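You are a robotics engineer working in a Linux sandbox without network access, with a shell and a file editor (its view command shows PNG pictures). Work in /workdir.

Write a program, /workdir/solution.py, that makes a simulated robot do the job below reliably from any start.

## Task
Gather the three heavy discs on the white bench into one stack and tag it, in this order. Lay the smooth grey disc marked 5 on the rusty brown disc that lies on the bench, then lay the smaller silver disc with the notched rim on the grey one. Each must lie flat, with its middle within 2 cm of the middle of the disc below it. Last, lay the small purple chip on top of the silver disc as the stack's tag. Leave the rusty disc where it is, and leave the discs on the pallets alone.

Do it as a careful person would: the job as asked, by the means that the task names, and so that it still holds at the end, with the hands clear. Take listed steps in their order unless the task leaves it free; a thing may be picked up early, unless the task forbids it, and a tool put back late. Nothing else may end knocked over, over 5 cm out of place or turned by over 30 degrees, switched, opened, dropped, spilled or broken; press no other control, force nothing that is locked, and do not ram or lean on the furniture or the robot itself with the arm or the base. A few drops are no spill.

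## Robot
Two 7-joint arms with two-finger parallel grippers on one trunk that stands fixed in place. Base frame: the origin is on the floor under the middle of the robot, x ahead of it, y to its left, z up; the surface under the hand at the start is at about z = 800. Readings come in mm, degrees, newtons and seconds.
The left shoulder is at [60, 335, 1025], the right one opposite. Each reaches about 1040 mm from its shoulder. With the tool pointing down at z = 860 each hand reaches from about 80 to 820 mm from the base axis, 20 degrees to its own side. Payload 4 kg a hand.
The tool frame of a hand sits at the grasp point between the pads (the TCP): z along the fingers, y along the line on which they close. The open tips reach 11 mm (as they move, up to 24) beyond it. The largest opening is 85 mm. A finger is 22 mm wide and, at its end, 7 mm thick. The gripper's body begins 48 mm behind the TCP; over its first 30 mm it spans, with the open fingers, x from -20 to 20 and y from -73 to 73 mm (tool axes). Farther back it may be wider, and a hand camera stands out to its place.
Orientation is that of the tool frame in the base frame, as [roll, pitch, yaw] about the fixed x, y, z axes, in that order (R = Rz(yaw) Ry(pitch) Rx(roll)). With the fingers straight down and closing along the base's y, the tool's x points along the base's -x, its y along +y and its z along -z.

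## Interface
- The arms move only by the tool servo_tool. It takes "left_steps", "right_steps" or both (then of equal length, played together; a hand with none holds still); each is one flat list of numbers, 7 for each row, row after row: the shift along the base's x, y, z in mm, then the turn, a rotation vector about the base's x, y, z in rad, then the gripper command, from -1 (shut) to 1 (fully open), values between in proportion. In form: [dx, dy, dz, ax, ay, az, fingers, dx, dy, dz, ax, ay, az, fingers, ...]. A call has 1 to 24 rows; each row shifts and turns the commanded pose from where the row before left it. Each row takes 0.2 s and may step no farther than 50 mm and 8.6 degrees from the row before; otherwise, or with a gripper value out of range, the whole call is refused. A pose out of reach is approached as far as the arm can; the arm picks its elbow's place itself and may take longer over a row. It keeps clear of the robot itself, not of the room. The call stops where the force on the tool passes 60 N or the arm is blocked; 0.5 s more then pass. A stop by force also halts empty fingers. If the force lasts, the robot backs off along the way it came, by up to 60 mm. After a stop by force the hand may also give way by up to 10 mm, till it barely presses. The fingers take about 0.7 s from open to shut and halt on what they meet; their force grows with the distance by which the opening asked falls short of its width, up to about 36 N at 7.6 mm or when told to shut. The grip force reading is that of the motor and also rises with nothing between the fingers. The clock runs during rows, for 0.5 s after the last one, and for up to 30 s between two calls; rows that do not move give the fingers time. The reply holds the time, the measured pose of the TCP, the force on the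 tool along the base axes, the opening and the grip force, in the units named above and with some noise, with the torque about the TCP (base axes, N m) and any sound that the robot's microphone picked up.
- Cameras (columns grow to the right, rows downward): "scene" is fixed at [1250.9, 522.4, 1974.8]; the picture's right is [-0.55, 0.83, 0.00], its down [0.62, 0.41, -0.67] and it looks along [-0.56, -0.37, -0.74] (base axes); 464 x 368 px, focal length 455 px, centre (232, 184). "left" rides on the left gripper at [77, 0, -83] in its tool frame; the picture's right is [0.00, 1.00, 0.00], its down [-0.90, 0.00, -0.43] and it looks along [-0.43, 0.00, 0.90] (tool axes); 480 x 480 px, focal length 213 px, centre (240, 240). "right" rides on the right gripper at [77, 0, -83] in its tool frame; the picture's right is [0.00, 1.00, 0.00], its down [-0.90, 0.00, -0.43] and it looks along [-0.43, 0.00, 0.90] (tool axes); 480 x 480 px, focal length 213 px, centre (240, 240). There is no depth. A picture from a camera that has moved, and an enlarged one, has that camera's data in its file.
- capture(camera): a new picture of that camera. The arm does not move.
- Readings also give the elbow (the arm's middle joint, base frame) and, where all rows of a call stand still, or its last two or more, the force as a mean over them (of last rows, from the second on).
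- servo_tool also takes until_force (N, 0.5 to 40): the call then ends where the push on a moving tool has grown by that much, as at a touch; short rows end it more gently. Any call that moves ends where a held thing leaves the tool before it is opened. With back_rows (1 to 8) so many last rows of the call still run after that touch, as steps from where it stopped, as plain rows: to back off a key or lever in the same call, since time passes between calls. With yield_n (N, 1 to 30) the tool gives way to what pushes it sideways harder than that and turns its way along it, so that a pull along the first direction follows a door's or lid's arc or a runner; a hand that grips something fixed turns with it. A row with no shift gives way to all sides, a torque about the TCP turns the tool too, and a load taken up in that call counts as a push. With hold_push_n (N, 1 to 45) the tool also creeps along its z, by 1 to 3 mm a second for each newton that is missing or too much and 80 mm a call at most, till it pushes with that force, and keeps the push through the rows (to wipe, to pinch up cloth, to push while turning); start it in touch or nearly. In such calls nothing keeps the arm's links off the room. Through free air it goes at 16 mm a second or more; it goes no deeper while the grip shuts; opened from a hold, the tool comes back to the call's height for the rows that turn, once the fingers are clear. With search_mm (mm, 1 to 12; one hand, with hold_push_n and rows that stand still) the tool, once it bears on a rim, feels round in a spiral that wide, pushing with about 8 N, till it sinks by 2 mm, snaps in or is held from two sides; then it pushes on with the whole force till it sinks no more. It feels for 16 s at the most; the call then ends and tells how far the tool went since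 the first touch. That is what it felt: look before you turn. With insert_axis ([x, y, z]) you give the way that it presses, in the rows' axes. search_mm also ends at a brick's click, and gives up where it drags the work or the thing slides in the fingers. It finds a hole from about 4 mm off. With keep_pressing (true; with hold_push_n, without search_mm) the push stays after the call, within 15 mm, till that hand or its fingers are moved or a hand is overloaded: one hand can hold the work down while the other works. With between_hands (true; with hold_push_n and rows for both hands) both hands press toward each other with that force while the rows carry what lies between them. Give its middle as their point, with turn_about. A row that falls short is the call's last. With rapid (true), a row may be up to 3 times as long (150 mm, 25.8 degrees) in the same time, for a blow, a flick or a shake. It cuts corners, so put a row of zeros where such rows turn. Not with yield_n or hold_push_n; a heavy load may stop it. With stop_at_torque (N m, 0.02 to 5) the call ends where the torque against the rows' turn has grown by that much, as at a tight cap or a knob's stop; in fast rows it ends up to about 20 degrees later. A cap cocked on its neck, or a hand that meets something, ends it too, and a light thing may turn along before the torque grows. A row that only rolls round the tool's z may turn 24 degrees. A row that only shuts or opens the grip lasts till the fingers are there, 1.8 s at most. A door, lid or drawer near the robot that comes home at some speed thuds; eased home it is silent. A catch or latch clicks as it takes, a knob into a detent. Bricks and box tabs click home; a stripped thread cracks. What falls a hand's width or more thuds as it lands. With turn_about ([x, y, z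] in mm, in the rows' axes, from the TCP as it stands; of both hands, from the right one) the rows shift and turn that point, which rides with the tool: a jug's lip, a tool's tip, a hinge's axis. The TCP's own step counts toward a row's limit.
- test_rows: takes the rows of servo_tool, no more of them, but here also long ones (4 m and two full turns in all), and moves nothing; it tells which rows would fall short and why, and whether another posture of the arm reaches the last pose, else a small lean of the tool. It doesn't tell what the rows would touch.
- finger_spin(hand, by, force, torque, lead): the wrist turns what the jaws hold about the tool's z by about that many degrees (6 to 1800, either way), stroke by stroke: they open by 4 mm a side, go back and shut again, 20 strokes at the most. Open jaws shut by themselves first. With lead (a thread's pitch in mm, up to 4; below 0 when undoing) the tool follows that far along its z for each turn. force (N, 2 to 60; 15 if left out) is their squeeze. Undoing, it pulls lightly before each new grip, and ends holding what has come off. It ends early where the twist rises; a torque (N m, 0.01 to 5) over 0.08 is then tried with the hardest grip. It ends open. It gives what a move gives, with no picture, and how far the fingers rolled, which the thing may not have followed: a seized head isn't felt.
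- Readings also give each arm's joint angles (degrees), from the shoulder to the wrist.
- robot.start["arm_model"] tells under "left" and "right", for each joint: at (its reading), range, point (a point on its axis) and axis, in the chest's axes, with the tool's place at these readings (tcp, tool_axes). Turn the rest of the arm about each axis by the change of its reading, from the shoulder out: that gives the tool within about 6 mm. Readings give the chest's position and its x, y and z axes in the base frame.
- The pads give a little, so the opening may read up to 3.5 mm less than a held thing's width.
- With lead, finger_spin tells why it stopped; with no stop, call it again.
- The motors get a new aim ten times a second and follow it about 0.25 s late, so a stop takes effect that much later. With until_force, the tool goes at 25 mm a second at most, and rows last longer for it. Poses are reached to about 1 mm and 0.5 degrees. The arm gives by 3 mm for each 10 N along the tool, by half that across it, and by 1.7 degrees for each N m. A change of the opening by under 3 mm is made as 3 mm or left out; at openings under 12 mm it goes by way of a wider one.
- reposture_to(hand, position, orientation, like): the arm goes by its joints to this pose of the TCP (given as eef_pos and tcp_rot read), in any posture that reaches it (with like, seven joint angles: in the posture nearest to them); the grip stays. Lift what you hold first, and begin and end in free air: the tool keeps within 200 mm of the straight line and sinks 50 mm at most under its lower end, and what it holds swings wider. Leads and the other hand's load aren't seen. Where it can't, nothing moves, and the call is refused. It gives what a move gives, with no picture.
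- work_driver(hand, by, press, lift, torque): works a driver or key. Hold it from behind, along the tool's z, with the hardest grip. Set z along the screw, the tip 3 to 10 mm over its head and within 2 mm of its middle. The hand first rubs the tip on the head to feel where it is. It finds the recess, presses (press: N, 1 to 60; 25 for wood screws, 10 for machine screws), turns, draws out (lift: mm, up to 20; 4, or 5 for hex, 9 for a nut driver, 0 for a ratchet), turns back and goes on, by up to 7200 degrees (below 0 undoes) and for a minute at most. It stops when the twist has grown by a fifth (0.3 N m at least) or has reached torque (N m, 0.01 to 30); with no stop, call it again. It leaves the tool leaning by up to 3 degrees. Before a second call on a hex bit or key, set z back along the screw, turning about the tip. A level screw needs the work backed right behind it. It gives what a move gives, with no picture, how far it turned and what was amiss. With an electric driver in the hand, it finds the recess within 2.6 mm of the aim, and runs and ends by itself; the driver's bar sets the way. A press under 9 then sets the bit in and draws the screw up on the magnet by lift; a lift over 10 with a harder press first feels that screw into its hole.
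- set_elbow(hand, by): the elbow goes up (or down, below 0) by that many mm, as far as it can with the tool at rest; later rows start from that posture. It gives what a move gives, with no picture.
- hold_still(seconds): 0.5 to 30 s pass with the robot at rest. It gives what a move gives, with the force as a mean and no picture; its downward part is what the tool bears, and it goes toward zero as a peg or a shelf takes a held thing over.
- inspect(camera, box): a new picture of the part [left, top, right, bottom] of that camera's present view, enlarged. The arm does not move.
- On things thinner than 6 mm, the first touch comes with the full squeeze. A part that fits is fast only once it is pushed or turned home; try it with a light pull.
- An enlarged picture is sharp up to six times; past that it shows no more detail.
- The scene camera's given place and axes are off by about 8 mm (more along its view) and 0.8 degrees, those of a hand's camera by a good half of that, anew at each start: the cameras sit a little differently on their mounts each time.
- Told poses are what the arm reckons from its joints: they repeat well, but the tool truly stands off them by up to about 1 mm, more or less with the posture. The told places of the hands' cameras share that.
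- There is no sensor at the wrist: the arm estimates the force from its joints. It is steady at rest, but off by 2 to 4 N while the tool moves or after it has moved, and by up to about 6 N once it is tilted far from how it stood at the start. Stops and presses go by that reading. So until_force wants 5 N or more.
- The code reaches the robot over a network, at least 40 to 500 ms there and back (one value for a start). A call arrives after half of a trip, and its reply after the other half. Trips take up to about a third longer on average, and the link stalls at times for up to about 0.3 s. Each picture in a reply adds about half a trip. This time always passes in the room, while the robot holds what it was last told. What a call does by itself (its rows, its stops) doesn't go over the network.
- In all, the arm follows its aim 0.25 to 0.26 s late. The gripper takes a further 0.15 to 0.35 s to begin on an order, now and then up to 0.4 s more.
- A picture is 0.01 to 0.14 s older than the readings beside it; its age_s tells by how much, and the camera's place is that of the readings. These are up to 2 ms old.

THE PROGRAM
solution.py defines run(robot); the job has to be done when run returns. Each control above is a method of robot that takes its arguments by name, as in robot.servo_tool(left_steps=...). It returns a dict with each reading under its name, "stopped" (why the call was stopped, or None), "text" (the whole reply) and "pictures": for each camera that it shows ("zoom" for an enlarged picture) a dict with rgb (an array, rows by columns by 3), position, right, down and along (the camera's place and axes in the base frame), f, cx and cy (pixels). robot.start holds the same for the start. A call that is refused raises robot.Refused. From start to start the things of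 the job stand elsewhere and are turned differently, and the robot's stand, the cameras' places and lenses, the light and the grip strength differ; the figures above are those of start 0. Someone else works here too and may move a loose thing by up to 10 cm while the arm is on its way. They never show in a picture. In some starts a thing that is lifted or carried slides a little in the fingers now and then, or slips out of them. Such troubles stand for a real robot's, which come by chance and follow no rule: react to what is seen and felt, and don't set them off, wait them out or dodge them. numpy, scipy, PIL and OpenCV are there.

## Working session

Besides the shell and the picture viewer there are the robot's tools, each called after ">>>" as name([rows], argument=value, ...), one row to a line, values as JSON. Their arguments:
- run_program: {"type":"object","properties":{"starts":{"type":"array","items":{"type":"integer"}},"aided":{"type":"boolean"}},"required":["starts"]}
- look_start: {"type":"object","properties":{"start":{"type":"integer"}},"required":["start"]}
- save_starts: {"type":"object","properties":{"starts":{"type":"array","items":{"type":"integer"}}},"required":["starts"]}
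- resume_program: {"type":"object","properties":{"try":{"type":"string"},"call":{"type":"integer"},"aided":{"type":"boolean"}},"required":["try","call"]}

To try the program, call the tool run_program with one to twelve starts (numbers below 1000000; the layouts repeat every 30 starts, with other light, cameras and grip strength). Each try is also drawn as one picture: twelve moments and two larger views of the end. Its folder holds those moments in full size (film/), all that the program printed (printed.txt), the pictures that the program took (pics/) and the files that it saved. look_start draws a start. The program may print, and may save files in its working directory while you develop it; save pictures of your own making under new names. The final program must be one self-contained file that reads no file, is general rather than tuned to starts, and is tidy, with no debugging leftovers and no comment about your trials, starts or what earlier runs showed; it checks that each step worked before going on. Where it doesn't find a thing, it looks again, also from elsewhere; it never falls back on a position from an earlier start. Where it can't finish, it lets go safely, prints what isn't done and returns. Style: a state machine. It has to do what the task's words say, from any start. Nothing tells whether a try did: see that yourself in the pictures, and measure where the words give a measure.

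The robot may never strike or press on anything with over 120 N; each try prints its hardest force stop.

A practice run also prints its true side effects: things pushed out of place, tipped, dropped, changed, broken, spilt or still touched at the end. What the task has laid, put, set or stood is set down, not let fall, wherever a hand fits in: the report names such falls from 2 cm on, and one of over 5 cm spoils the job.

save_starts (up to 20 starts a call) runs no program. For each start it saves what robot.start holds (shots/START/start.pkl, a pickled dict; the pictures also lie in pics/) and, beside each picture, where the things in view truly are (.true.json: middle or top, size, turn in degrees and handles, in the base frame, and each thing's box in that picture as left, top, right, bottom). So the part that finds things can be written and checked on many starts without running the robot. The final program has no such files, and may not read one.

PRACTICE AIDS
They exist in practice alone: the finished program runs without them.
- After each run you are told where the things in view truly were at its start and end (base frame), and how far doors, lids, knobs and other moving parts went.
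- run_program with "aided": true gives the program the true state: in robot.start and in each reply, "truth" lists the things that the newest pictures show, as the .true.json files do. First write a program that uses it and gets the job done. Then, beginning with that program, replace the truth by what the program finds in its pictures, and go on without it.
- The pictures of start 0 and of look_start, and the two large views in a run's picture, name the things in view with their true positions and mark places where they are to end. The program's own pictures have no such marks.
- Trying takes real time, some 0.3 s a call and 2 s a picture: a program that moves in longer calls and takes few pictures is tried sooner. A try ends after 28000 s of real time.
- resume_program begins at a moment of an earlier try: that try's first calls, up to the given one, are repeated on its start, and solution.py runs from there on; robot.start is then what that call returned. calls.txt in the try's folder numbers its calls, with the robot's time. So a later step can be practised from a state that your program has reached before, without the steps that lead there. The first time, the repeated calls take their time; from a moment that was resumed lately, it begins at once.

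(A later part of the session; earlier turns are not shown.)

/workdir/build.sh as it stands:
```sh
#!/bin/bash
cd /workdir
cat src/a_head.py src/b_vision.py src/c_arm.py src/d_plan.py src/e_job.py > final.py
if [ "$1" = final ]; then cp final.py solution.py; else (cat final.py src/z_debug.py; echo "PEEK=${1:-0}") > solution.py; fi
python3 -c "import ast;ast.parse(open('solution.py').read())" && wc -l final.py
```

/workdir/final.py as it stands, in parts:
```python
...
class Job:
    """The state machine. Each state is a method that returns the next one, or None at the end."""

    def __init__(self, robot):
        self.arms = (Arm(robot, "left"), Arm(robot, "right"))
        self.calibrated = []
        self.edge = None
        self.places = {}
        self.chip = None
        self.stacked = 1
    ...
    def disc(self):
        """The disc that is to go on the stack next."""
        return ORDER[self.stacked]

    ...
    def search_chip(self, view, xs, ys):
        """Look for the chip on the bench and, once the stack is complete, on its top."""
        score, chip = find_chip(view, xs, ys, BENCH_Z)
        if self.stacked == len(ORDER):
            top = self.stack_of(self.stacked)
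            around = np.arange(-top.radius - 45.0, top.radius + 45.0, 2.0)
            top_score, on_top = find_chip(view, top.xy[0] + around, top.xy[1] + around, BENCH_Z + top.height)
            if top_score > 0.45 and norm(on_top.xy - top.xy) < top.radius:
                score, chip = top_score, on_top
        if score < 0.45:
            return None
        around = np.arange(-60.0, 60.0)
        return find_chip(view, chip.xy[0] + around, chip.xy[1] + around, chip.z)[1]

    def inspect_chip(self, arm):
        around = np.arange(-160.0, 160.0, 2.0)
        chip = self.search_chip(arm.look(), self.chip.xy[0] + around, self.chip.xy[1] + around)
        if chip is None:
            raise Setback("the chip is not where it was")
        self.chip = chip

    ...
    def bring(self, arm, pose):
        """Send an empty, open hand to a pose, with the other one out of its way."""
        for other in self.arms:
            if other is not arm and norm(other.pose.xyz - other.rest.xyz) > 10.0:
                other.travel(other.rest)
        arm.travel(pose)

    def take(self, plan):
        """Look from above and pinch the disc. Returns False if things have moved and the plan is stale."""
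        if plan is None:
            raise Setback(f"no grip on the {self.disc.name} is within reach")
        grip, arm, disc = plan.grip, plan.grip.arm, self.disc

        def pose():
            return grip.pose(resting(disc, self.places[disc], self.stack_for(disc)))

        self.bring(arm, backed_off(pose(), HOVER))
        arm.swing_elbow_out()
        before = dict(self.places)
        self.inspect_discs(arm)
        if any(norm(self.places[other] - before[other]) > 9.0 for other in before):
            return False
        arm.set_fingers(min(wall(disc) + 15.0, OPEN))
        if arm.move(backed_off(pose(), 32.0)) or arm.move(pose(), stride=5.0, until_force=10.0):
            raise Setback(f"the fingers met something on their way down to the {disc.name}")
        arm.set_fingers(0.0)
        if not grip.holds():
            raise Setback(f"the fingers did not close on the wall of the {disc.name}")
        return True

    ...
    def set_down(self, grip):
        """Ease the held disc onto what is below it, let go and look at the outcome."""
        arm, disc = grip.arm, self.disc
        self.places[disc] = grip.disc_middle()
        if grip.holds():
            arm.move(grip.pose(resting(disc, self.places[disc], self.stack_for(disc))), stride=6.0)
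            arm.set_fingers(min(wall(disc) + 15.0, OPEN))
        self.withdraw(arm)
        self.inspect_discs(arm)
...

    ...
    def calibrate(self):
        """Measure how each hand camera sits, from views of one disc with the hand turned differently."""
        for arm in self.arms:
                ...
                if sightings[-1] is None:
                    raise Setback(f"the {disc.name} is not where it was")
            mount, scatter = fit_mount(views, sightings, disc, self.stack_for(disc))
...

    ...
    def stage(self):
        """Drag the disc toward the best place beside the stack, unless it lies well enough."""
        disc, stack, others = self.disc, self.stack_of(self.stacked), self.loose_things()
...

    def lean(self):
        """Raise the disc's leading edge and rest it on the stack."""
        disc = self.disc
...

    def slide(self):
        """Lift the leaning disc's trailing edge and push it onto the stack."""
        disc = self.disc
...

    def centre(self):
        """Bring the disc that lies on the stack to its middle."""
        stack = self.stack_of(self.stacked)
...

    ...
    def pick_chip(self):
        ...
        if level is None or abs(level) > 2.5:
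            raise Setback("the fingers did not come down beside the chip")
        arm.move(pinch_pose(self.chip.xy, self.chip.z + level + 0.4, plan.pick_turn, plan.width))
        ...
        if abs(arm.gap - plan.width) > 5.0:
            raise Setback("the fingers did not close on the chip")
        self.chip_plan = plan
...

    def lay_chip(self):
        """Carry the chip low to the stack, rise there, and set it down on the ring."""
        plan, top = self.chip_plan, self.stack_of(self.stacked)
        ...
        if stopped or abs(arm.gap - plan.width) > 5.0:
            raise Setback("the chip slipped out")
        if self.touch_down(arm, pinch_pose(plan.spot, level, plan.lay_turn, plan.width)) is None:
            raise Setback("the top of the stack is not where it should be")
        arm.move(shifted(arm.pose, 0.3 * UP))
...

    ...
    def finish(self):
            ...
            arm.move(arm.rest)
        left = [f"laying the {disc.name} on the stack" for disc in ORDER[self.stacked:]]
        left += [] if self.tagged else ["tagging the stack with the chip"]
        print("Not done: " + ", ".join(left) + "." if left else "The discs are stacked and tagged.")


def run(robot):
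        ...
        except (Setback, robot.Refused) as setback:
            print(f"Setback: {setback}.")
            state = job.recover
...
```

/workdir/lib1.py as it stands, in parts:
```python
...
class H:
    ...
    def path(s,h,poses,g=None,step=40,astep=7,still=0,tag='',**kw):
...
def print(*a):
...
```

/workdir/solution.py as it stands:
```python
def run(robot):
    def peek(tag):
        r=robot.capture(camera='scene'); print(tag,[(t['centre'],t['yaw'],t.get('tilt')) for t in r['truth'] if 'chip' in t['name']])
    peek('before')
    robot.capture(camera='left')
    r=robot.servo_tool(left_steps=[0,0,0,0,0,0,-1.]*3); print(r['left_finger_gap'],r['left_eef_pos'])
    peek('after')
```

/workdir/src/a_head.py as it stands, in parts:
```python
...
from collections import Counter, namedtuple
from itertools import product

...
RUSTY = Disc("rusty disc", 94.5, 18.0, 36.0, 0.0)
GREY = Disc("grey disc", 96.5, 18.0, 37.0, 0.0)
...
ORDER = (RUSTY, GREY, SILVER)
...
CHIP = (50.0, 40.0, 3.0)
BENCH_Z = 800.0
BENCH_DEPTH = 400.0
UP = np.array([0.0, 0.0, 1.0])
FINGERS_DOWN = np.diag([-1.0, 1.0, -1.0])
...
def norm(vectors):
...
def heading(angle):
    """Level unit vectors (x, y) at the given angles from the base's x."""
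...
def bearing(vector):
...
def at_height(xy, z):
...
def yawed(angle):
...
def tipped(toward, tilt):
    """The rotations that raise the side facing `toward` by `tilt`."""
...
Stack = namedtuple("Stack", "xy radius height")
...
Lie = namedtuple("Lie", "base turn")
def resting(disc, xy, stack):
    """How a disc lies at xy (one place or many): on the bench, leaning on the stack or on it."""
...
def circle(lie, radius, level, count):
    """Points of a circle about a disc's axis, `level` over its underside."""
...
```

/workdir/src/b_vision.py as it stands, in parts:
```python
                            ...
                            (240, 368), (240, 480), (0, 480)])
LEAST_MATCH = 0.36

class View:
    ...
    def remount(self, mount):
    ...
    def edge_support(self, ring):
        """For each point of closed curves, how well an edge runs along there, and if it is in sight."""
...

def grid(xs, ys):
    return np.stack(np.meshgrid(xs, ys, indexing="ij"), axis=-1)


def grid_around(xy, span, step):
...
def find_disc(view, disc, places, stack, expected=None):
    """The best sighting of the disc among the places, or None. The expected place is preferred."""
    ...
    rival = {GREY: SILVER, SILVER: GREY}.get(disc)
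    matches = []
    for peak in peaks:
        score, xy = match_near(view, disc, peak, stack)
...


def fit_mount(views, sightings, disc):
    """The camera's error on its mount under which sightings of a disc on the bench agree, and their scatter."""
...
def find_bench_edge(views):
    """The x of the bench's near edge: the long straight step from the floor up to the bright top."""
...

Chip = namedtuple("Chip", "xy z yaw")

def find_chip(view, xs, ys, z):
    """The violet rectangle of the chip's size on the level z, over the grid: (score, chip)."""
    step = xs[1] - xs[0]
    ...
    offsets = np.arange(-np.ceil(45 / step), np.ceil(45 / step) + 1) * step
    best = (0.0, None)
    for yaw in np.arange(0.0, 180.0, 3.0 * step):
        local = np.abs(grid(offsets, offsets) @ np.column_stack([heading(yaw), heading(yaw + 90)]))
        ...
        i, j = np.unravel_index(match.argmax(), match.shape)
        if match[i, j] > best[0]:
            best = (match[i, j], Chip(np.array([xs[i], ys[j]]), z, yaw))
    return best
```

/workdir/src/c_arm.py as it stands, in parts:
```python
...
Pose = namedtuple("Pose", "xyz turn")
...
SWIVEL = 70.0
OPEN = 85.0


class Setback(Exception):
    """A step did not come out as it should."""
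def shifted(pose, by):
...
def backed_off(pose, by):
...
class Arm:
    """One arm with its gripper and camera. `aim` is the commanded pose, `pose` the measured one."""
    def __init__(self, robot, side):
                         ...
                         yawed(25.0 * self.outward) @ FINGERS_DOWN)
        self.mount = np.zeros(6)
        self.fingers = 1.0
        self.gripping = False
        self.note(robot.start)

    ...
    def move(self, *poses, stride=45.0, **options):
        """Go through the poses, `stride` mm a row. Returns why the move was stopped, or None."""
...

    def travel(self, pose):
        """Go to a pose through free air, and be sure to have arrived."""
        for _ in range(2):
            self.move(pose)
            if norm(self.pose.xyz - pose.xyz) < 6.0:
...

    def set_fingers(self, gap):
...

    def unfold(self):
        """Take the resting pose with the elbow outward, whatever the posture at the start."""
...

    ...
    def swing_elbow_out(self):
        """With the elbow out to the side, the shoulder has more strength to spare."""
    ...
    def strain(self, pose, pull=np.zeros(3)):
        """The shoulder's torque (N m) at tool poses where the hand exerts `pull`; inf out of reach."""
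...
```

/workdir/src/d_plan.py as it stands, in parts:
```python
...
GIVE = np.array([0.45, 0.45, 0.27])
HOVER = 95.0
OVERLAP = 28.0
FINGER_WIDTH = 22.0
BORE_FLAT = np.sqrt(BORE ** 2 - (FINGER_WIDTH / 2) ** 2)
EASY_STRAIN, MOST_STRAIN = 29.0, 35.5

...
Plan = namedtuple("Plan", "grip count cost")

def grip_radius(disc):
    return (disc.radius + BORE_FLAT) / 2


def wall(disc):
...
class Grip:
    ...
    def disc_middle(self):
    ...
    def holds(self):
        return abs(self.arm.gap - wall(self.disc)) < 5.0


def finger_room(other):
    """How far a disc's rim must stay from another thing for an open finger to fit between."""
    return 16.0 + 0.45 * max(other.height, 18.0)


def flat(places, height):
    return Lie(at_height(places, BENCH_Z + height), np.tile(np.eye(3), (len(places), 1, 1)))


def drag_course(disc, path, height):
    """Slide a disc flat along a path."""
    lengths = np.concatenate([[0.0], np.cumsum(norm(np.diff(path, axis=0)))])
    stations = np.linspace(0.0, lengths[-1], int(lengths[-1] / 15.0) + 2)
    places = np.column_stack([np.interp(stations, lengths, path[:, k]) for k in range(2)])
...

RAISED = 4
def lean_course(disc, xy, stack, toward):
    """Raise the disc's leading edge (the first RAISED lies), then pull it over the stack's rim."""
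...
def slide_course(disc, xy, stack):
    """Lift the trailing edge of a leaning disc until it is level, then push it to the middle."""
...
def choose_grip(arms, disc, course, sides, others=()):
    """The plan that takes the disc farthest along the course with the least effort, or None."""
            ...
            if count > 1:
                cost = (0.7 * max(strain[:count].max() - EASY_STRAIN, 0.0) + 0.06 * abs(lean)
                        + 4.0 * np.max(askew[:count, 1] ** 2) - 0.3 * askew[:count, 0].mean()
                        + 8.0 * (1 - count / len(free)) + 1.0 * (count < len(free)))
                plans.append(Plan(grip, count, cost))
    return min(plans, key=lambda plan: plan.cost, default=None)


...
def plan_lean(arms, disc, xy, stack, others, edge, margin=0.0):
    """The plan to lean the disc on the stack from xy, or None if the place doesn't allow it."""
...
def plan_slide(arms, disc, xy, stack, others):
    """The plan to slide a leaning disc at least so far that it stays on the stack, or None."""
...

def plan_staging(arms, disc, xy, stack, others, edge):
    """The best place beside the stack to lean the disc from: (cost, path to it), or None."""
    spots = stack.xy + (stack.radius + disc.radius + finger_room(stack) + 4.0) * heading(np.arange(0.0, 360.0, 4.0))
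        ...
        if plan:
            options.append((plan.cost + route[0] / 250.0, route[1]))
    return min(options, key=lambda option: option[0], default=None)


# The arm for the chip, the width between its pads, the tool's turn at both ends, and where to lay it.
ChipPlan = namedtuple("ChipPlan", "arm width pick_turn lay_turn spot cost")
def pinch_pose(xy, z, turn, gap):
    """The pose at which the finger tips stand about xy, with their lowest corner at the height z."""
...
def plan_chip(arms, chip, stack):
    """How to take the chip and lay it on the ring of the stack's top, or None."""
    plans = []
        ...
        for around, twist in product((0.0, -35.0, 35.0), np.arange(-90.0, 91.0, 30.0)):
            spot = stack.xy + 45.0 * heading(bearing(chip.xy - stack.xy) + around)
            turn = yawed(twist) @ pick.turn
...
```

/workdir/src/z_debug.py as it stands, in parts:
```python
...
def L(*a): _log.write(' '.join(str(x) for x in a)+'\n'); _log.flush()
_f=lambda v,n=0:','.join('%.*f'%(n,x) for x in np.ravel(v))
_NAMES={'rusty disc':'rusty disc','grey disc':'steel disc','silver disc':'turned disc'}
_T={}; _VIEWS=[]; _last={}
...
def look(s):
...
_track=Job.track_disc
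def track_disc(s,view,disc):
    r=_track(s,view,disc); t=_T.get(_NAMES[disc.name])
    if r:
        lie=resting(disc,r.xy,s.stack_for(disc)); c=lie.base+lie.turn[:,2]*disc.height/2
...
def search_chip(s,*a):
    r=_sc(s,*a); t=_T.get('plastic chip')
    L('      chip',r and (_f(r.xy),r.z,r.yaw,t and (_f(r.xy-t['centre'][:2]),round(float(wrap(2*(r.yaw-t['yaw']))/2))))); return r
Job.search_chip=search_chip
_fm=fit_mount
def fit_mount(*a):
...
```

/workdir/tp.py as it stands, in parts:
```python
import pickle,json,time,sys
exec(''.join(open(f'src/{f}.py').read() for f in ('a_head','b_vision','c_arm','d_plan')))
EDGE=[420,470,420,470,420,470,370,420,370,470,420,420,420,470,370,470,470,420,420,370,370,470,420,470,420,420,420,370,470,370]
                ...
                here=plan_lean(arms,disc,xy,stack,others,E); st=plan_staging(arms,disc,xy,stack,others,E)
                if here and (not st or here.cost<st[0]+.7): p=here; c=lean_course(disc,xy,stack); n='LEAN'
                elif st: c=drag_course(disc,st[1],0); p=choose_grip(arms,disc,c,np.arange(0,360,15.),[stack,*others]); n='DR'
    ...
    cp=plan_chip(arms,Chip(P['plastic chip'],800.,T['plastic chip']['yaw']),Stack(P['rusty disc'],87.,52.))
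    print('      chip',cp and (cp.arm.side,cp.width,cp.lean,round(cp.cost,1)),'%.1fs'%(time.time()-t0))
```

View /workdir/pics/m.png

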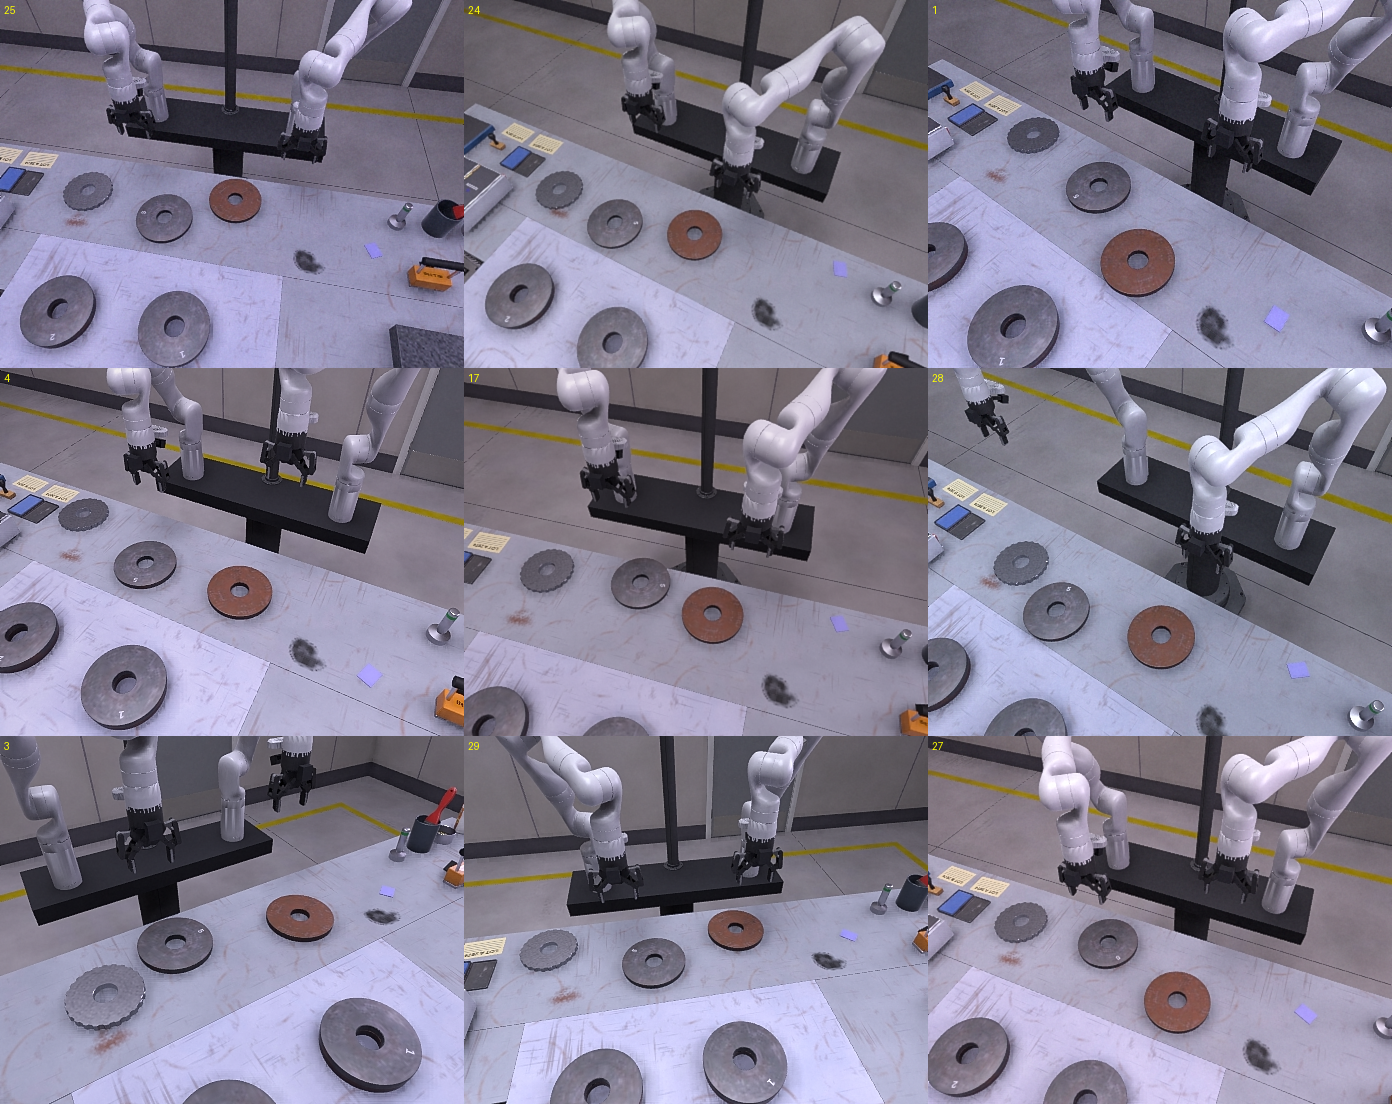

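```bash
cd /workdir && python3 - <<'E'
import re
def sub(f,a,b,n=1):
    s=open(f).read(); assert s.count(a)>=1,(f,a); open(f,'w').write(s.replace(a,b) if n==0 else s.replace(a,b,n))
# vision
sub('src/b_vision.py','LEAST_MATCH = 0.36','LEAST_MATCH, SURE_MATCH = 0.42, 0.6')
sub('src/b_vision.py','Chip = namedtuple("Chip", "xy z yaw")','# The chip in a picture: how well it matches, its middle, the level it lies on and its heading.\nChip = namedtuple("Chip", "score xy z yaw")')
sub('src/b_vision.py','''"""The violet rectangle of the chip's size on the level z, over the grid: (score, chip)."""''','''"""What looks most like a violet rectangle of the chip's size on the level z, over the grid."""''')
sub('src/b_vision.py','    best = (0.0, None)\n','    matches = []\n')
sub('src/b_vision.py','''        if match[i, j] > best[0]:
            best = (match[i, j], Chip(np.array([xs[i], ys[j]]), z, yaw))
    return best''','''        matches.append(Chip(match[i, j], np.array([xs[i], ys[j]]), z, yaw))
    return best_of(matches)''')
sub('src/b_vision.py','''def grid(xs, ys):''','''def best_of(sightings):
    return max(filter(None, sightings), key=lambda sighting: sighting.score, default=None)


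def grid(xs, ys):''')
# arm
sub('src/c_arm.py','''    def travel(self, pose):
        """Go to a pose through free air, and be sure to have arrived."""
        for _ in range(2):
            self.move(pose)''','''    def travel(self, pose, stride=45.0):
        """Go to a pose through free air, and be sure to have arrived."""
        for _ in range(3):
            self.move(pose, stride=stride)''')
sub('src/c_arm.py','''    def unfold(self):''','''    def let_go(self):
        """Open the fingers on whatever is between them, back straight off and open them fully."""
        if self.gap > 10.0:
            self.set_fingers(min(self.gap + 15.0, OPEN))
        self.gripping = False
        self.travel(backed_off(self.pose, HOVER), stride=25.0)
        self.set_fingers(OPEN)

    def touch_down(self, pose):
        """Lower the hand until it touches near the pose. Returns how much higher that was, or None."""
        self.move(shifted(pose, 8.0 * UP), stride=20.0)
        if self.move(shifted(pose, -8.0 * UP), stride=2.0, until_force=6.0):
            return self.pose.xyz[2] - pose.xyz[2]
        return None

    def unfold(self):''')
sub('src/c_arm.py','OPEN = 85.0\n','OPEN = 85.0\nHOVER = 95.0\n')
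sub('src/c_arm.py','''        self.mount = np.zeros(6)
''','''        self.mount = np.zeros(6)
        self.calibrated = False
''')
# plan
sub('src/d_plan.py','HOVER = 95.0\n','')
sub('src/d_plan.py','EASY_STRAIN, MOST_STRAIN = 29.0, 35.5','EASY_STRAIN, HIGH_STRAIN, MOST_STRAIN = 29.0, 35.0, 37.0\nSTATIONS = 20')
sub('src/d_plan.py','return (disc.radius + BORE_FLAT) / 2','return (disc.radius + BORE_FLAT) / 2 - 1.0')
sub('src/d_plan.py','np.linspace(0.0, lengths[-1], int(lengths[-1] / 15.0) + 2)','np.linspace(0.0, lengths[-1], STATIONS)')
sub('src/d_plan.py','''                cost = (0.7 * max(strain[:count].max() - EASY_STRAIN, 0.0) + 0.06 * abs(lean)
''','''                excess = np.maximum(strain[:count].max() - [EASY_STRAIN, HIGH_STRAIN], 0.0)
                cost = (excess @ [0.7, 1.5] + 0.06 * abs(lean)
''')
sub('src/d_plan.py','stack.xy + 45.0 * heading','stack.xy + TAG_RADIUS * heading')
sub('src/d_plan.py','''# The arm for the chip,''','''TAG_RADIUS = 44.0

# The arm for the chip,''')
E
cat > src/e_job.py <<'E'


# ---------------------------------------------------------------- the job

LOOKOUTS = ((490.0, 300.0), (520.0, 90.0), (520.0, 500.0), (420.0, 200.0))
CALIBRATION_VIEWS = ((0.0, 1090.0), (0.0, 1000.0), (0.0, 935.0), (85.0, 935.0), (170.0, 935.0))
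SEARCH_RANGE = 140.0
CENTRED = 8.0
MOST_TRIES = 10


class Job:
    """The state machine. Each state is a method that returns the next one, or None at the end."""

    def __init__(self, robot):
        self.arms = (Arm(robot, "left"), Arm(robot, "right"))
        self.edge = None
        self.places = {}
        self.chip = None
        self.chip_plan = None
        self.stacked = 1
        self.tagged = False

    # -- what is known

    @property
    def disc(self):
        """The disc that is to go on the stack next."""
        return ORDER[self.stacked]

    @property
    def stack(self):
        top = ORDER[self.stacked - 1]
        return Stack(self.places[top], top.radius, sum(disc.height for disc in ORDER[:self.stacked]))

    def stack_for(self, disc):
        """The stack that a disc can lie or lean on, if any."""
        index = ORDER.index(disc)
        if not 0 < index <= self.stacked or ORDER[index - 1] not in self.places:
            return None
        below = ORDER[:index]
        return Stack(self.places[below[-1]], below[-1].radius, sum(other.height for other in below))

    def lie(self, disc):
        return resting(disc, self.places[disc], self.stack_for(disc))

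    def loose_things(self):
        things = [Stack(self.places[disc], disc.radius, disc.height) for disc in ORDER[self.stacked + 1:]]
        return things + [Stack(self.chip.xy, norm(np.array(CHIP[:2])) / 2, CHIP[2])]

    # -- looking

    def track_disc(self, view, disc):
        """Find a disc at or around the place where it should be, and note where it is."""
        places = grid_around(self.places[disc], SEARCH_RANGE, 4.0)
        sighting = find_disc(view, disc, places, self.stack_for(disc), self.places[disc])
        if sighting is None:
            raise Setback(f"the {disc.name} is not where it was")
        self.places[disc] = sighting.xy
        return sighting

    def inspect_discs(self, arm):
        """Measure the disc in work anew, and its neighbours if they are in plain view."""
        view = arm.look()
        for disc in ORDER[self.stacked - 1:]:
            in_view = view.edge_support(circle(self.lie(disc), disc.radius, disc.height, 24))[1].mean() > 0.6
            if disc is self.disc or in_view and norm(self.places[disc] - self.places[self.disc]) > 130.0:
                self.track_disc(view, disc)

    def search_chip(self, view, xs, ys):
        """Look for the chip on the bench and, once the stack is complete, on its top."""
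        chip = find_chip(view, xs, ys, BENCH_Z)
        if self.stacked == len(ORDER):
            top = self.stack
            around = np.arange(-top.radius - 45.0, top.radius + 45.0, 2.0)
            on_top = find_chip(view, top.xy[0] + around, top.xy[1] + around, BENCH_Z + top.height)
            if on_top.score > LEAST_MATCH and norm(on_top.xy - top.xy) < top.radius:
                chip = on_top
        if chip.score < LEAST_MATCH:
            return None
        around = np.arange(-60.0, 60.0)
        return find_chip(view, chip.xy[0] + around, chip.xy[1] + around, chip.z)

    def inspect_chip(self, arm):
        around = np.arange(-SEARCH_RANGE - 30.0, SEARCH_RANGE + 30.0, 2.0)
        chip = self.search_chip(arm.look(), self.chip.xy[0] + around, self.chip.xy[1] + around)
        if chip is None:
            raise Setback("the chip is not where it was")
        self.chip = chip

    def search_bench(self, views):
        """Look all over the bench for the things that may have moved. Returns their sightings."""
        xs, ys = np.arange(self.edge, self.edge + BENCH_DEPTH + 20.0, 4.0), np.arange(-680.0, 760.0, 4.0)
        sightings = {}
        for disc in ORDER[self.stacked if self.stacked > 1 else 0:]:
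            sighting = best_of(find_disc(view, disc, grid(xs, ys).reshape(-1, 2), self.stack_for(disc),
                                         self.places.get(disc)) for view in views)
            if sighting:
                self.places[disc] = sighting.xy
            if disc is not RUSTY or disc not in self.places:
                sightings[disc.name] = sighting
        sightings["chip"] = best_of(self.search_chip(view, xs, ys) for view in views)
        self.chip = sightings["chip"] or self.chip
        return sightings

    # -- handling

    def bring(self, arm, pose):
        """Send an empty, open hand to a pose, with the other one out of its way."""
        for other in self.arms:
            if other is not arm and norm(other.pose.xyz - other.rest.xyz) > 10.0:
                other.travel(other.rest)
        arm.travel(pose)

    def take(self, plan):
        """Look from above and pinch the disc. Returns False if things have moved and the plan is stale."""
        if plan is None:
            raise Setback(f"no grip on the {self.disc.name} is within reach")
        grip, arm, disc = plan.grip, plan.grip.arm, self.disc
        self.bring(arm, backed_off(grip.pose(self.lie(disc)), HOVER))
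        arm.swing_elbow_out()
        before = dict(self.places)
        self.inspect_discs(arm)
        if any(norm(self.places[other] - before[other]) > 9.0 for other in before):
            return False
        pose = grip.pose(self.lie(disc))
        arm.set_fingers(min(wall(disc) + 15.0, OPEN))
        if arm.move(backed_off(pose, 32.0)) or arm.move(pose, stride=5.0, until_force=10.0):
            raise Setback(f"the fingers met something on their way down to the {disc.name}")
        arm.set_fingers(0.0)
        if not grip.holds():
            raise Setback(f"the fingers did not close on the wall of the {disc.name}")
        return True

    def set_down(self, grip):
        """Ease the held disc onto what is below it, let go and look at the outcome."""
        arm, disc = grip.arm, self.disc
        self.places[disc] = grip.disc_middle()
        if arm.gap > 10.0:
            arm.move(grip.pose(self.lie(disc)), stride=6.0)
        arm.let_go()
        self.inspect_discs(arm)
        return self.choose_step

    def drag(self, waypoints, height, others):
        """Slide the disc flat through the waypoints, as far as one grip can take it."""
        def course():
            return drag_course(self.disc, np.vstack([self.places[self.disc], waypoints]), height)

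        plan = choose_grip(self.arms, self.disc, course(), np.arange(0.0, 360.0, 15.0), others)
        if not self.take(plan):
            return self.choose_step
        plan.grip.follow(course(), slice(plan.count), stride=16.0)
        return self.set_down(plan.grip)

    # -- states

    def prepare(self):
        for arm in self.arms:
            arm.unfold()
        return self.survey

    def survey(self):
        """Find the bench's edge, the loose discs and the chip, from more places while there is doubt."""
        views, sightings = [], {"bench": None}
        for x, y in LOOKOUTS:
            for arm in self.arms:
                self.bring(arm, Pose(np.array([x, y * arm.outward, 1150.0]), tipped(0.0, 15.0) @ FINGERS_DOWN))
                views.append(arm.look())
            self.edge = self.edge or find_bench_edge(views)
            if self.edge:
                sightings = self.search_bench(views)
                if all(sighting and sighting.score > SURE_MATCH for sighting in sightings.values()):
                    break
        for name, sighting in sightings.items():
            if sighting is None:
                raise Setback(f"the {name} was not found")
        return self.calibrate

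    def calibrate(self):
        """Measure how each hand camera sits, from views of one disc with the hand turned differently."""
        for arm in (arm for arm in self.arms if not arm.calibrated):
            disc = min((RUSTY, GREY), key=lambda disc: norm(self.places[disc] - arm.shoulder[:2]))
            views, sightings, mount = [], [], arm.mount
            for twist, height in CALIBRATION_VIEWS:
                away = self.places[disc] - arm.shoulder[:2]
                xy = arm.shoulder[:2] + min(norm(away) - 40.0, 620.0) * heading(bearing(away))
                self.bring(arm, Pose(at_height(xy, height), yawed(bearing(away) + twist * arm.outward) @ FINGERS_DOWN))
                views.append(arm.look())
                views[-1].remount(mount)
                sightings.append(self.track_disc(views[-1], disc))
                mount, scatter = fit_mount(views, sightings, disc)
                if scatter > 1.5:
                    raise Setback(f"the views of the {disc.name} do not agree")
            arm.mount, arm.calibrated = mount, True
            self.track_disc(views[2], disc)
        return self.choose_step

    def choose_step(self):
        """Tell from where the disc in work lies what has to be done with it."""
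        if self.stacked == len(ORDER):
            return self.check_chip
        distance = norm(self.places[self.disc] - self.stack.xy)
        if distance < CENTRED:
            self.stacked += 1
            return self.choose_step
        if distance < self.stack.radius:
            return self.centre
        return self.slide if distance < self.stack.radius + self.disc.radius - 5.0 else self.stage

    def stage(self):
        """Drag the disc toward the best place beside the stack, unless it lies well enough."""
        setting = (self.arms, self.disc, self.places[self.disc], self.stack, self.loose_things(), self.edge)
        here, best = plan_lean(*setting), plan_staging(*setting)
        if here and (best is None or here.cost < best.cost + 0.8):
            return self.lean
        if best is None:
            raise Setback(f"there is no place to lift the {self.disc.name} from")
        return self.drag(best.path[1:], 0.0, [self.stack, *self.loose_things()])

    def lean(self):
        """Raise the disc's leading edge and rest it on the stack."""
        plan = plan_lean(self.arms, self.disc, self.places[self.disc], self.stack, self.loose_things(), self.edge)
        if not self.take(plan):
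            return self.choose_step
        course = lean_course(self.disc, self.places[self.disc], self.stack, plan.grip.side)
        if plan.grip.follow(course, slice(RAISED), stride=6.0):
            plan.grip.follow(course, slice(RAISED, None), stride=8.0, until_force=15.0)
        return self.set_down(plan.grip)

    def slide(self):
        """Lift the leaning disc's trailing edge and push it onto the stack."""
        plan = plan_slide(self.arms, self.disc, self.places[self.disc], self.stack, self.loose_things())
        if not self.take(plan):
            return self.choose_step
        course = slide_course(self.disc, self.places[self.disc], self.stack)
        if plan.grip.follow(course, slice(2), stride=5.0):
            plan.grip.follow(course, slice(2, plan.count), stride=10.0)
        return self.set_down(plan.grip)

    def centre(self):
        """Bring the disc that lies on the stack to its middle."""
        return self.drag([self.stack.xy], self.stack.height, [])

    def check_chip(self):
        self.tagged = self.chip.z > BENCH_Z and 22.0 < norm(self.chip.xy - self.stack.xy) < self.stack.radius - 22.0
        return None if self.tagged else self.pick_chip

    def pick_chip(self):
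        """Look from above and pinch the chip by its edges, the tips just clear of what it lies on."""
        plan, before = plan_chip(self.arms, self.chip, self.stack), self.chip
        arm = plan.arm
        self.bring(arm, backed_off(pinch_pose(self.chip.xy, self.chip.z, plan.pick_turn, OPEN), HOVER))
        self.inspect_chip(arm)
        if norm(self.chip.xy - before.xy) > 20.0:
            return self.check_chip
        self.chip_plan = plan = plan_chip([arm], self.chip, self.stack)
        opening = plan.width + 18.0
        arm.set_fingers(opening)
        pose = pinch_pose(self.chip.xy, self.chip.z, plan.pick_turn, opening)
        arm.travel(backed_off(pose, 60.0))
        level = arm.touch_down(pose)
        if level is None or abs(level) > 2.5:
            raise Setback("the fingers did not come down beside the chip")
        arm.move(pinch_pose(self.chip.xy, self.chip.z + level + 0.4, plan.pick_turn, plan.width))
        arm.set_fingers(0.0)
        if abs(arm.gap - plan.width) > 5.0:
            raise Setback("the fingers did not close on the chip")
        return self.lay_chip

    def lay_chip(self):
        """Carry the chip low to the stack, rise there, and set it down on the ring."""
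        plan, top = self.chip_plan, self.stack
        arm, level, away = plan.arm, BENCH_Z + top.height, self.chip.xy - top.xy
        near, nearer = (top.xy + min(norm(away), top.radius + gap) * heading(bearing(away)) for gap in (85.0, 50.0))
        way = ((self.chip.xy, self.chip.z + 10.0, plan.pick_turn), (near, self.chip.z + 10.0, plan.pick_turn),
               (nearer, level + 10.0, plan.pick_turn), (plan.spot, level + 10.0, plan.lay_turn))
        stopped = arm.move(*(pinch_pose(*point, plan.width) for point in way), stride=25.0)
        if stopped or abs(arm.gap - plan.width) > 5.0:
            raise Setback("the chip slipped out")
        if arm.touch_down(pinch_pose(plan.spot, level, plan.lay_turn, plan.width)) is None:
            raise Setback("the top of the stack is not where it should be")
        arm.move(shifted(arm.pose, 0.3 * UP))
        arm.let_go()
        self.inspect_chip(arm)
        return self.check_chip

    def recover(self):
        """Free any hand that is down at the work, then look at everything anew."""
        for arm in self.arms:
            if arm.pose.xyz[2] < BENCH_Z + HOVER:
                arm.let_go()
        return self.survey

    def finish(self):
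        self.recover()
        for arm in self.arms:
            arm.move(arm.rest)

    def report(self):
        left = [f"laying the {disc.name} on the stack" for disc in ORDER[self.stacked:]]
        left += [] if self.tagged else ["tagging the stack with the chip"]
        return "Not done: " + ", ".join(left) + "." if left else "The discs are stacked and tagged."


def run(robot):
    job = Job(robot)
    tries = Counter()
    state = job.prepare
    while state is not None:
        tries[state.__name__, job.stacked] += 1
        if state != job.choose_step and tries[state.__name__, job.stacked] > MOST_TRIES:
            break
        try:
            state = state()
        except (Setback, robot.Refused) as setback:
            print(f"Setback: {setback}.")
            state = job.recover
    with suppress(Setback, robot.Refused):
        job.finish()
    print(job.report())
E
python3 - <<'E'
def sub(f,a,b,n=1):
    s=open(f).read(); assert s.count(a)>=1,(f,a); open(f,'w').write(s.replace(a,b) if n==0 else s.replace(a,b,n))
import os; os.chdir('/workdir')
sub('src/a_head.py','from itertools import product','from contextlib import suppress\nfrom itertools import product')
sub('src/d_plan.py','''        return abs(self.arm.gap - wall(self.disc)) < 5.0
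''','''        return abs(self.arm.gap - wall(self.disc)) < 5.0

    def follow(self, course, part, **options):
        """Take the disc through a part of its course, making up for the arm's give. True if it got there."""
        arm, poses = self.arm, self.pose(Lie(course.lies.base[part], course.lies.turn[part]))

        def shortfall():
            return np.maximum(poses.xyz[-1] - arm.pose.xyz, [-np.inf, -np.inf, 0.0])

        if arm.move(*map(Pose, poses.xyz + course.pulls[part] * GIVE, poses.turn), **options) or not self.holds():
            return False
        if 2.0 < norm(shortfall()) < 15.0 and arm.move(shifted(arm.aim, shortfall()), **options):
            return False
        return self.holds() and norm(shortfall()) < 7.0
''')
sub('src/d_plan.py','''def plan_staging(arms, disc, xy, stack, others, edge):
    """The best place beside the stack to lean the disc from: (cost, path to it), or None."""''','''Staging = namedtuple("Staging", "path cost")


def plan_staging(arms, disc, xy, stack, others, edge):
    """The path to the best place beside the stack to lean the disc from, or None."""''')
sub('src/d_plan.py','''options.append((plan.cost + route[0] / 250.0, route[1]))
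    return min(options, key=lambda option: option[0], default=None)''','''options.append(Staging(route[1], plan.cost + route[0] / 250.0))
    return cheapest(options)''')
sub('src/d_plan.py','''                plans.append(Plan(grip, count, cost))
    return min(plans, key=lambda plan: plan.cost, default=None)''','''                plans.append(Plan(grip, count, cost))
    return cheapest(plans)''')
sub('src/d_plan.py','''cost))
    return min(plans, key=lambda plan: plan.cost, default=None)''','''cost))
    if not plans:
        raise Setback("the chip is out of reach")
    return cheapest(plans)''')
sub('src/d_plan.py','''on the ring of the stack's top, or None."""''','''on the ring of the stack's top."""''')
sub('src/d_plan.py','''def grip_radius(disc):''','''def cheapest(plans):
    return min(plans, key=lambda plan: plan.cost, default=None)


def grip_radius(disc):''')
# debug harness
sub('src/z_debug.py','''    r=_track(s,view,disc); t=_T.get(_NAMES[disc.name])
''','''    r=_track(s,view,disc); t=_T.get(_NAMES[disc.name])
''')
sub('src/z_debug.py',"L('      chip',r and (_f(r.xy),","L('      chip',r and ('%.2f'%r.score,_f(r.xy),")
sub('src/z_debug.py',"_fm=fit_mount","""_sb=Job.search_bench
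def search_bench(s,views):
    r=_sb(s,views); L('      bench',s.edge,*['%s %s'%(k[:4],v and '%.2f %s'%(v.score,_f(v.xy))) for k,v in r.items()]); return r
Job.search_bench=search_bench
_fm=fit_mount""")
sub('tp.py',"lean_course(disc,xy,stack)","lean_course(disc,xy,stack,p.grip.side)")
sub('tp.py',"st[0]+.7","st.cost+.8"); sub('tp.py',"st[1],0","st.path,0"); sub('tp.py',"cp.lean,","round(np.degrees(np.arccos(-cp.pick_turn[2,2]))),")
sub('tp.py',"'b_vision','c_arm','d_plan')))","'b_vision','c_arm','d_plan')))")
E
./build.sh 0 && python3 tp.py
```

```text
1039 final.py
0 grey | DR r s150 l0 20/20 t19.0 | LEAN r s60 l0 8/8 t31.3 | SL r s-120 l0 21/21 t27.2
0 silv | DR r s105 l0 20/20 t20.7 | LEAN r s76 l0 8/8 t29.0 | SL r s-104 l0 21/21 t27.1
      chip ('left', 40.0, 0, np.float64(6.2)) 2.3s
1 grey | DR l s105 l0 20/20 t23.5 | LEAN l s36 l24 8/8 t31.8 | SL l s-144 l24 21/21 t27.6
1 silv | DR r s270 l0 17/20 t28.8 | DR l s90 l0 20/20 t21.1 | LEAN l s-32 l0 8/8 t28.9 | SL l s148 l0 21/21 t28.7
      chip ('left', 40.0, 0, np.float64(8.0)) 4.1s
2 grey | DR r s165 l0 20/20 t19.8 | LEAN r s76 l0 8/8 t30.7 | SL r s-104 l0 21/21 t26.7
2 silv | DR r s105 l0 20/20 t20.2 | LEAN r s88 l0 8/8 t28.7 | SL r s-92 l0 21/21 t27.0
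      chip ('left', 40.0, 9, np.float64(15.8)) 4.1s
3 grey | DR l s105 l0 20/20 t25.0 | LEAN l s56 l24 8/8 t30.4 | SL l s-124 l24 21/21 t29.7
3 silv | DR r s105 l0 20/20 t23.4 | LEAN l s56 l24 8/8 t27.7 | SL l s-124 l12 21/21 t29.8
      chip ('left', 40.0, 0, np.float64(6.6)) 2.2s
4 grey | DR r s135 l0 20/20 t20.4 | LEAN l s56 l24 8/8 t28.8 | SL l s-124 l24 21/21 t28.6
4 silv | DR r s90 l0 20/20 t22.2 | LEAN l s56 l12 8/8 t28.6 | SL l s-124 l12 21/21 t28.6
      chip ('left', 40.0, 0, np.float64(6.8)) 2.2s
5 grey | DR r s120 lnan 20/20 t20.6 | LEAN l s52 l24 8/8 t32.7 | SL l s-128 l24 21/21 t31.7
5 silv | DR r s90 l0 20/20 t23.4 | LEAN l s52 l24 8/8 t29.5 | SL l s-128 l24 21/21 t29.3
      chip ('left', 40.0, 0, np.float64(6.5)) 2.2s
6 grey | DR l s135 l0 20/20 t18.4 | LEAN l s68 l12 8/8 t28.2 | SL r s-112 l0 21/21 t27.3
6 silv | DR r s105 l0 20/20 t20.2 | LEAN r s84 l0 8/8 t28.6 | SL r s-96 l0 21/21 t26.9
      chip ('left', 40.0, 0, np.float64(6.1)) 3.2s
7 grey | DR l s120 l0 20/20 t23.8 | LEAN r s76 l0 8/8 t29.6 | SL r s-104 l0 21/21 t25.9
7 silv | DR r s75 l0 20/20 t21.4 | LEAN r s92 l0 8/8 t28.5 | SL r s-88 l0 21/21 t27.1
      chip ('left', 40.0, 0, np.float64(6.0)) 2.9s
8 grey | DR l s150 l0 20/20 t22.3 | LEAN r s64 l0 8/8 t29.9 | SL r s-116 l0 21/21 t26.4
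8 silv | DR r s105 l0 20/20 t20.3 | LEAN r s88 l0 8/8 t28.7 | SL r s-92 l0 21/21 t27.0
      chip ('left', 40.0, 0, np.float64(6.5)) 1.9s
9 grey | DR r s165 l0 20/20 t23.4 | LEAN l s56 l24 8/8 t33.3 | SL r s-124 l12 21/21 t32.8
9 silv | DR r s120 lnan 20/20 t23.4 | LEAN l s52 l24 8/8 t29.4 | SL l s-128 l24 21/21 t29.2
      chip ('left', 40.0, 0, np.float64(6.4)) 1.6s
10 grey | DR l s105 l0 20/20 t23.1 | LEAN r s68 l0 8/8 t31.9 | SL r s-112 l0 21/21 t27.6
10 silv | DR r s90 l0 20/20 t20.4 | LEAN r s76 l0 8/8 t28.6 | SL r s-104 l0 21/21 t27.2
      chip ('left', 40.0, 0, np.float64(6.3)) 2.8s
11 grey | DR l s150 l0 20/20 t22.4 | LEAN l s76 l24 8/8 t29.0 | SL r s-104 l0 21/21 t27.8
11 silv | DR r s105 l0 20/20 t20.0 | LEAN r s80 l0 8/8 t28.5 | SL r s-100 l0 21/21 t27.3
      chip ('left', 40.0, 0, np.float64(6.3)) 2.7s
12 grey | DR r s135 l0 20/20 t17.6 | LEAN r s60 l0 8/8 t33.5 | SL r s-120 l0 21/21 t29.0
12 silv | DR r s105 l0 20/20 t19.4 | LEAN r s60 l0 8/8 t28.9 | SL r s-120 l0 21/21 t28.6
      chip ('left', 40.0, 9, np.float64(15.7)) 2.4s
13 grey | DR l s135 l0 20/20 t22.0 | LEAN l s80 l24 8/8 t31.5 | SL r s-100 l12 21/21 t29.2
13 silv | DR r s105 l0 20/20 t20.9 | LEAN r s80 l12 8/8 t29.1 | SL r s-100 l0 21/21 t28.6
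      chip ('left', 40.0, 0, np.float64(5.9)) 3.1s
14 grey | DR l s105 l0 20/20 t20.3 | LEAN r s60 l0 8/8 t30.6 | SL r s-120 l0 21/21 t27.0
14 silv | DR r s105 l0 20/20 t20.3 | LEAN r s84 l0 8/8 t28.9 | SL r s-96 l0 21/21 t27.2/workdir/tp.py:7: RuntimeWarning: invalid value encountered in arccos
  g=p.grip; lean=np.degrees(np.arccos(-g.turn[2,2]))
/workdir/tp.py:32: RuntimeWarning: invalid value encountered in arccos
  print('      chip',cp and (cp.arm.side,cp.width,round(np.degrees(np.arccos(-cp.pick_turn[2,2]))),round(cp.cost,1)),'%.1fs'%(time.time()-t0))
Traceback (most recent call last):
  File "/workdir/tp.py", line 32, in <module>
    print('      chip',cp and (cp.arm.side,cp.width,round(np.degrees(np.arccos(-cp.pick_turn[2,2]))),round(cp.cost,1)),'%.1fs'%(time.time()-t0))
                                                    ~~~~~^^^^^^^^^^^^^^^^^^^^^^^^^^^^^^^^^^^^^^^^^^^
ValueError: cannot convert float NaN to integer
```

```bash
cd /workdir && python3 - <<'E'
def sub(f,a,b,n=1):
    s=open(f).read(); assert s.count(a)>=1,(f,a); open(f,'w').write(s.replace(a,b) if n==0 else s.replace(a,b,n))
sub('src/e_job.py','''        sightings = {}
        for disc in ORDER[self.stacked if self.stacked > 1 else 0:]:
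            sighting = best_of(find_disc(view, disc, grid(xs, ys).reshape(-1, 2), self.stack_for(disc),
                                         self.places.get(disc)) for view in views)
            if sighting:
                self.places[disc] = sighting.xy
            if disc is not RUSTY or disc not in self.places:
                sightings[disc.name] = sighting
''','''        work_begun = all(arm.calibrated for arm in self.arms)
        sightings = {}
        for disc in ORDER[self.stacked:] if work_begun else ORDER:
            sightings[disc.name] = best_of(find_disc(view, disc, grid(xs, ys).reshape(-1, 2), self.stack_for(disc),
                                                     self.places.get(disc)) for view in views)
            if sightings[disc.name]:
                self.places[disc] = sightings[disc.name].xy
''')
sub('src/e_job.py','"""Look all over the bench for the things that may have moved. Returns their sightings."""','"""Look all over the bench for the things that aren\'t in the stack. Returns their sightings by name."""')
sub('tp.py',"np.arccos(-g.turn[2,2])","np.arcsin(norm(g.turn[:2,2]))"); sub('tp.py',"np.arccos(-cp.pick_turn[2,2])","np.arcsin(norm(cp.pick_turn[:2,2]))")
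E
./build.sh 0 && python3 tp.py 15 16 21 23 28
```

```text
1038 final.py
15 grey | DR l s150 l0 20/20 t23.4 | LEAN r s76 l0 8/8 t33.2 | SL r s-104 l0 21/21 t29.1
15 silv | DR r s105 l0 20/20 t19.7 | LEAN r s76 l0 8/8 t29.2 | SL r s-104 l0 21/21 t27.7
      chip ('left', 40.0, 9, np.float64(15.7)) 2.2s
16 grey | DR r s135 l0 20/20 t21.2 | LEAN l s40 l24 8/8 t35.5 | SL l s-140 l24 21/21 t32.5
16 silv | DR r s105 l0 20/20 t23.4 | LEAN l s36 l24 8/8 t31.0 | SL l s-144 l24 21/21 t28.7
      chip ('left', 40.0, 9, np.float64(16.2)) 2.2s
21 grey | DR r s165 l0 20/20 t22.8 | LEAN l s68 l24 8/8 t30.3 | SL l s-112 l24 21/21 t30.9
21 silv | DR r s105 l0 20/20 t22.8 | LEAN l s68 l24 8/8 t28.1 | SL l s-112 l24 21/21 t28.7
      chip ('left', 40.0, 0, np.float64(6.1)) 3.8s
23 grey | DR l s120 l0 20/20 t24.8 | LEAN l s60 l24 8/8 t32.1 | SL r s-120 l12 21/21 t32.3
23 silv | DR r s90 l0 20/20 t23.0 | LEAN l s60 l24 8/8 t29.4 | SL l s-120 l24 21/21 t29.8
      chip ('left', 40.0, 0, np.float64(6.6)) 2.3s
28 grey | DR r s150 l0 20/20 t23.8 | LEAN l s60 l24 8/8 t30.8 | SL l s-120 l24 21/21 t30.8
28 silv | DR r s105 l0 20/20 t22.3 | LEAN l s60 l24 8/8 t28.3 | SL l s-120 l24 21/21 t28.6
      chip ('left', 40.0, 0, np.float64(6.3)) 2.4s
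```

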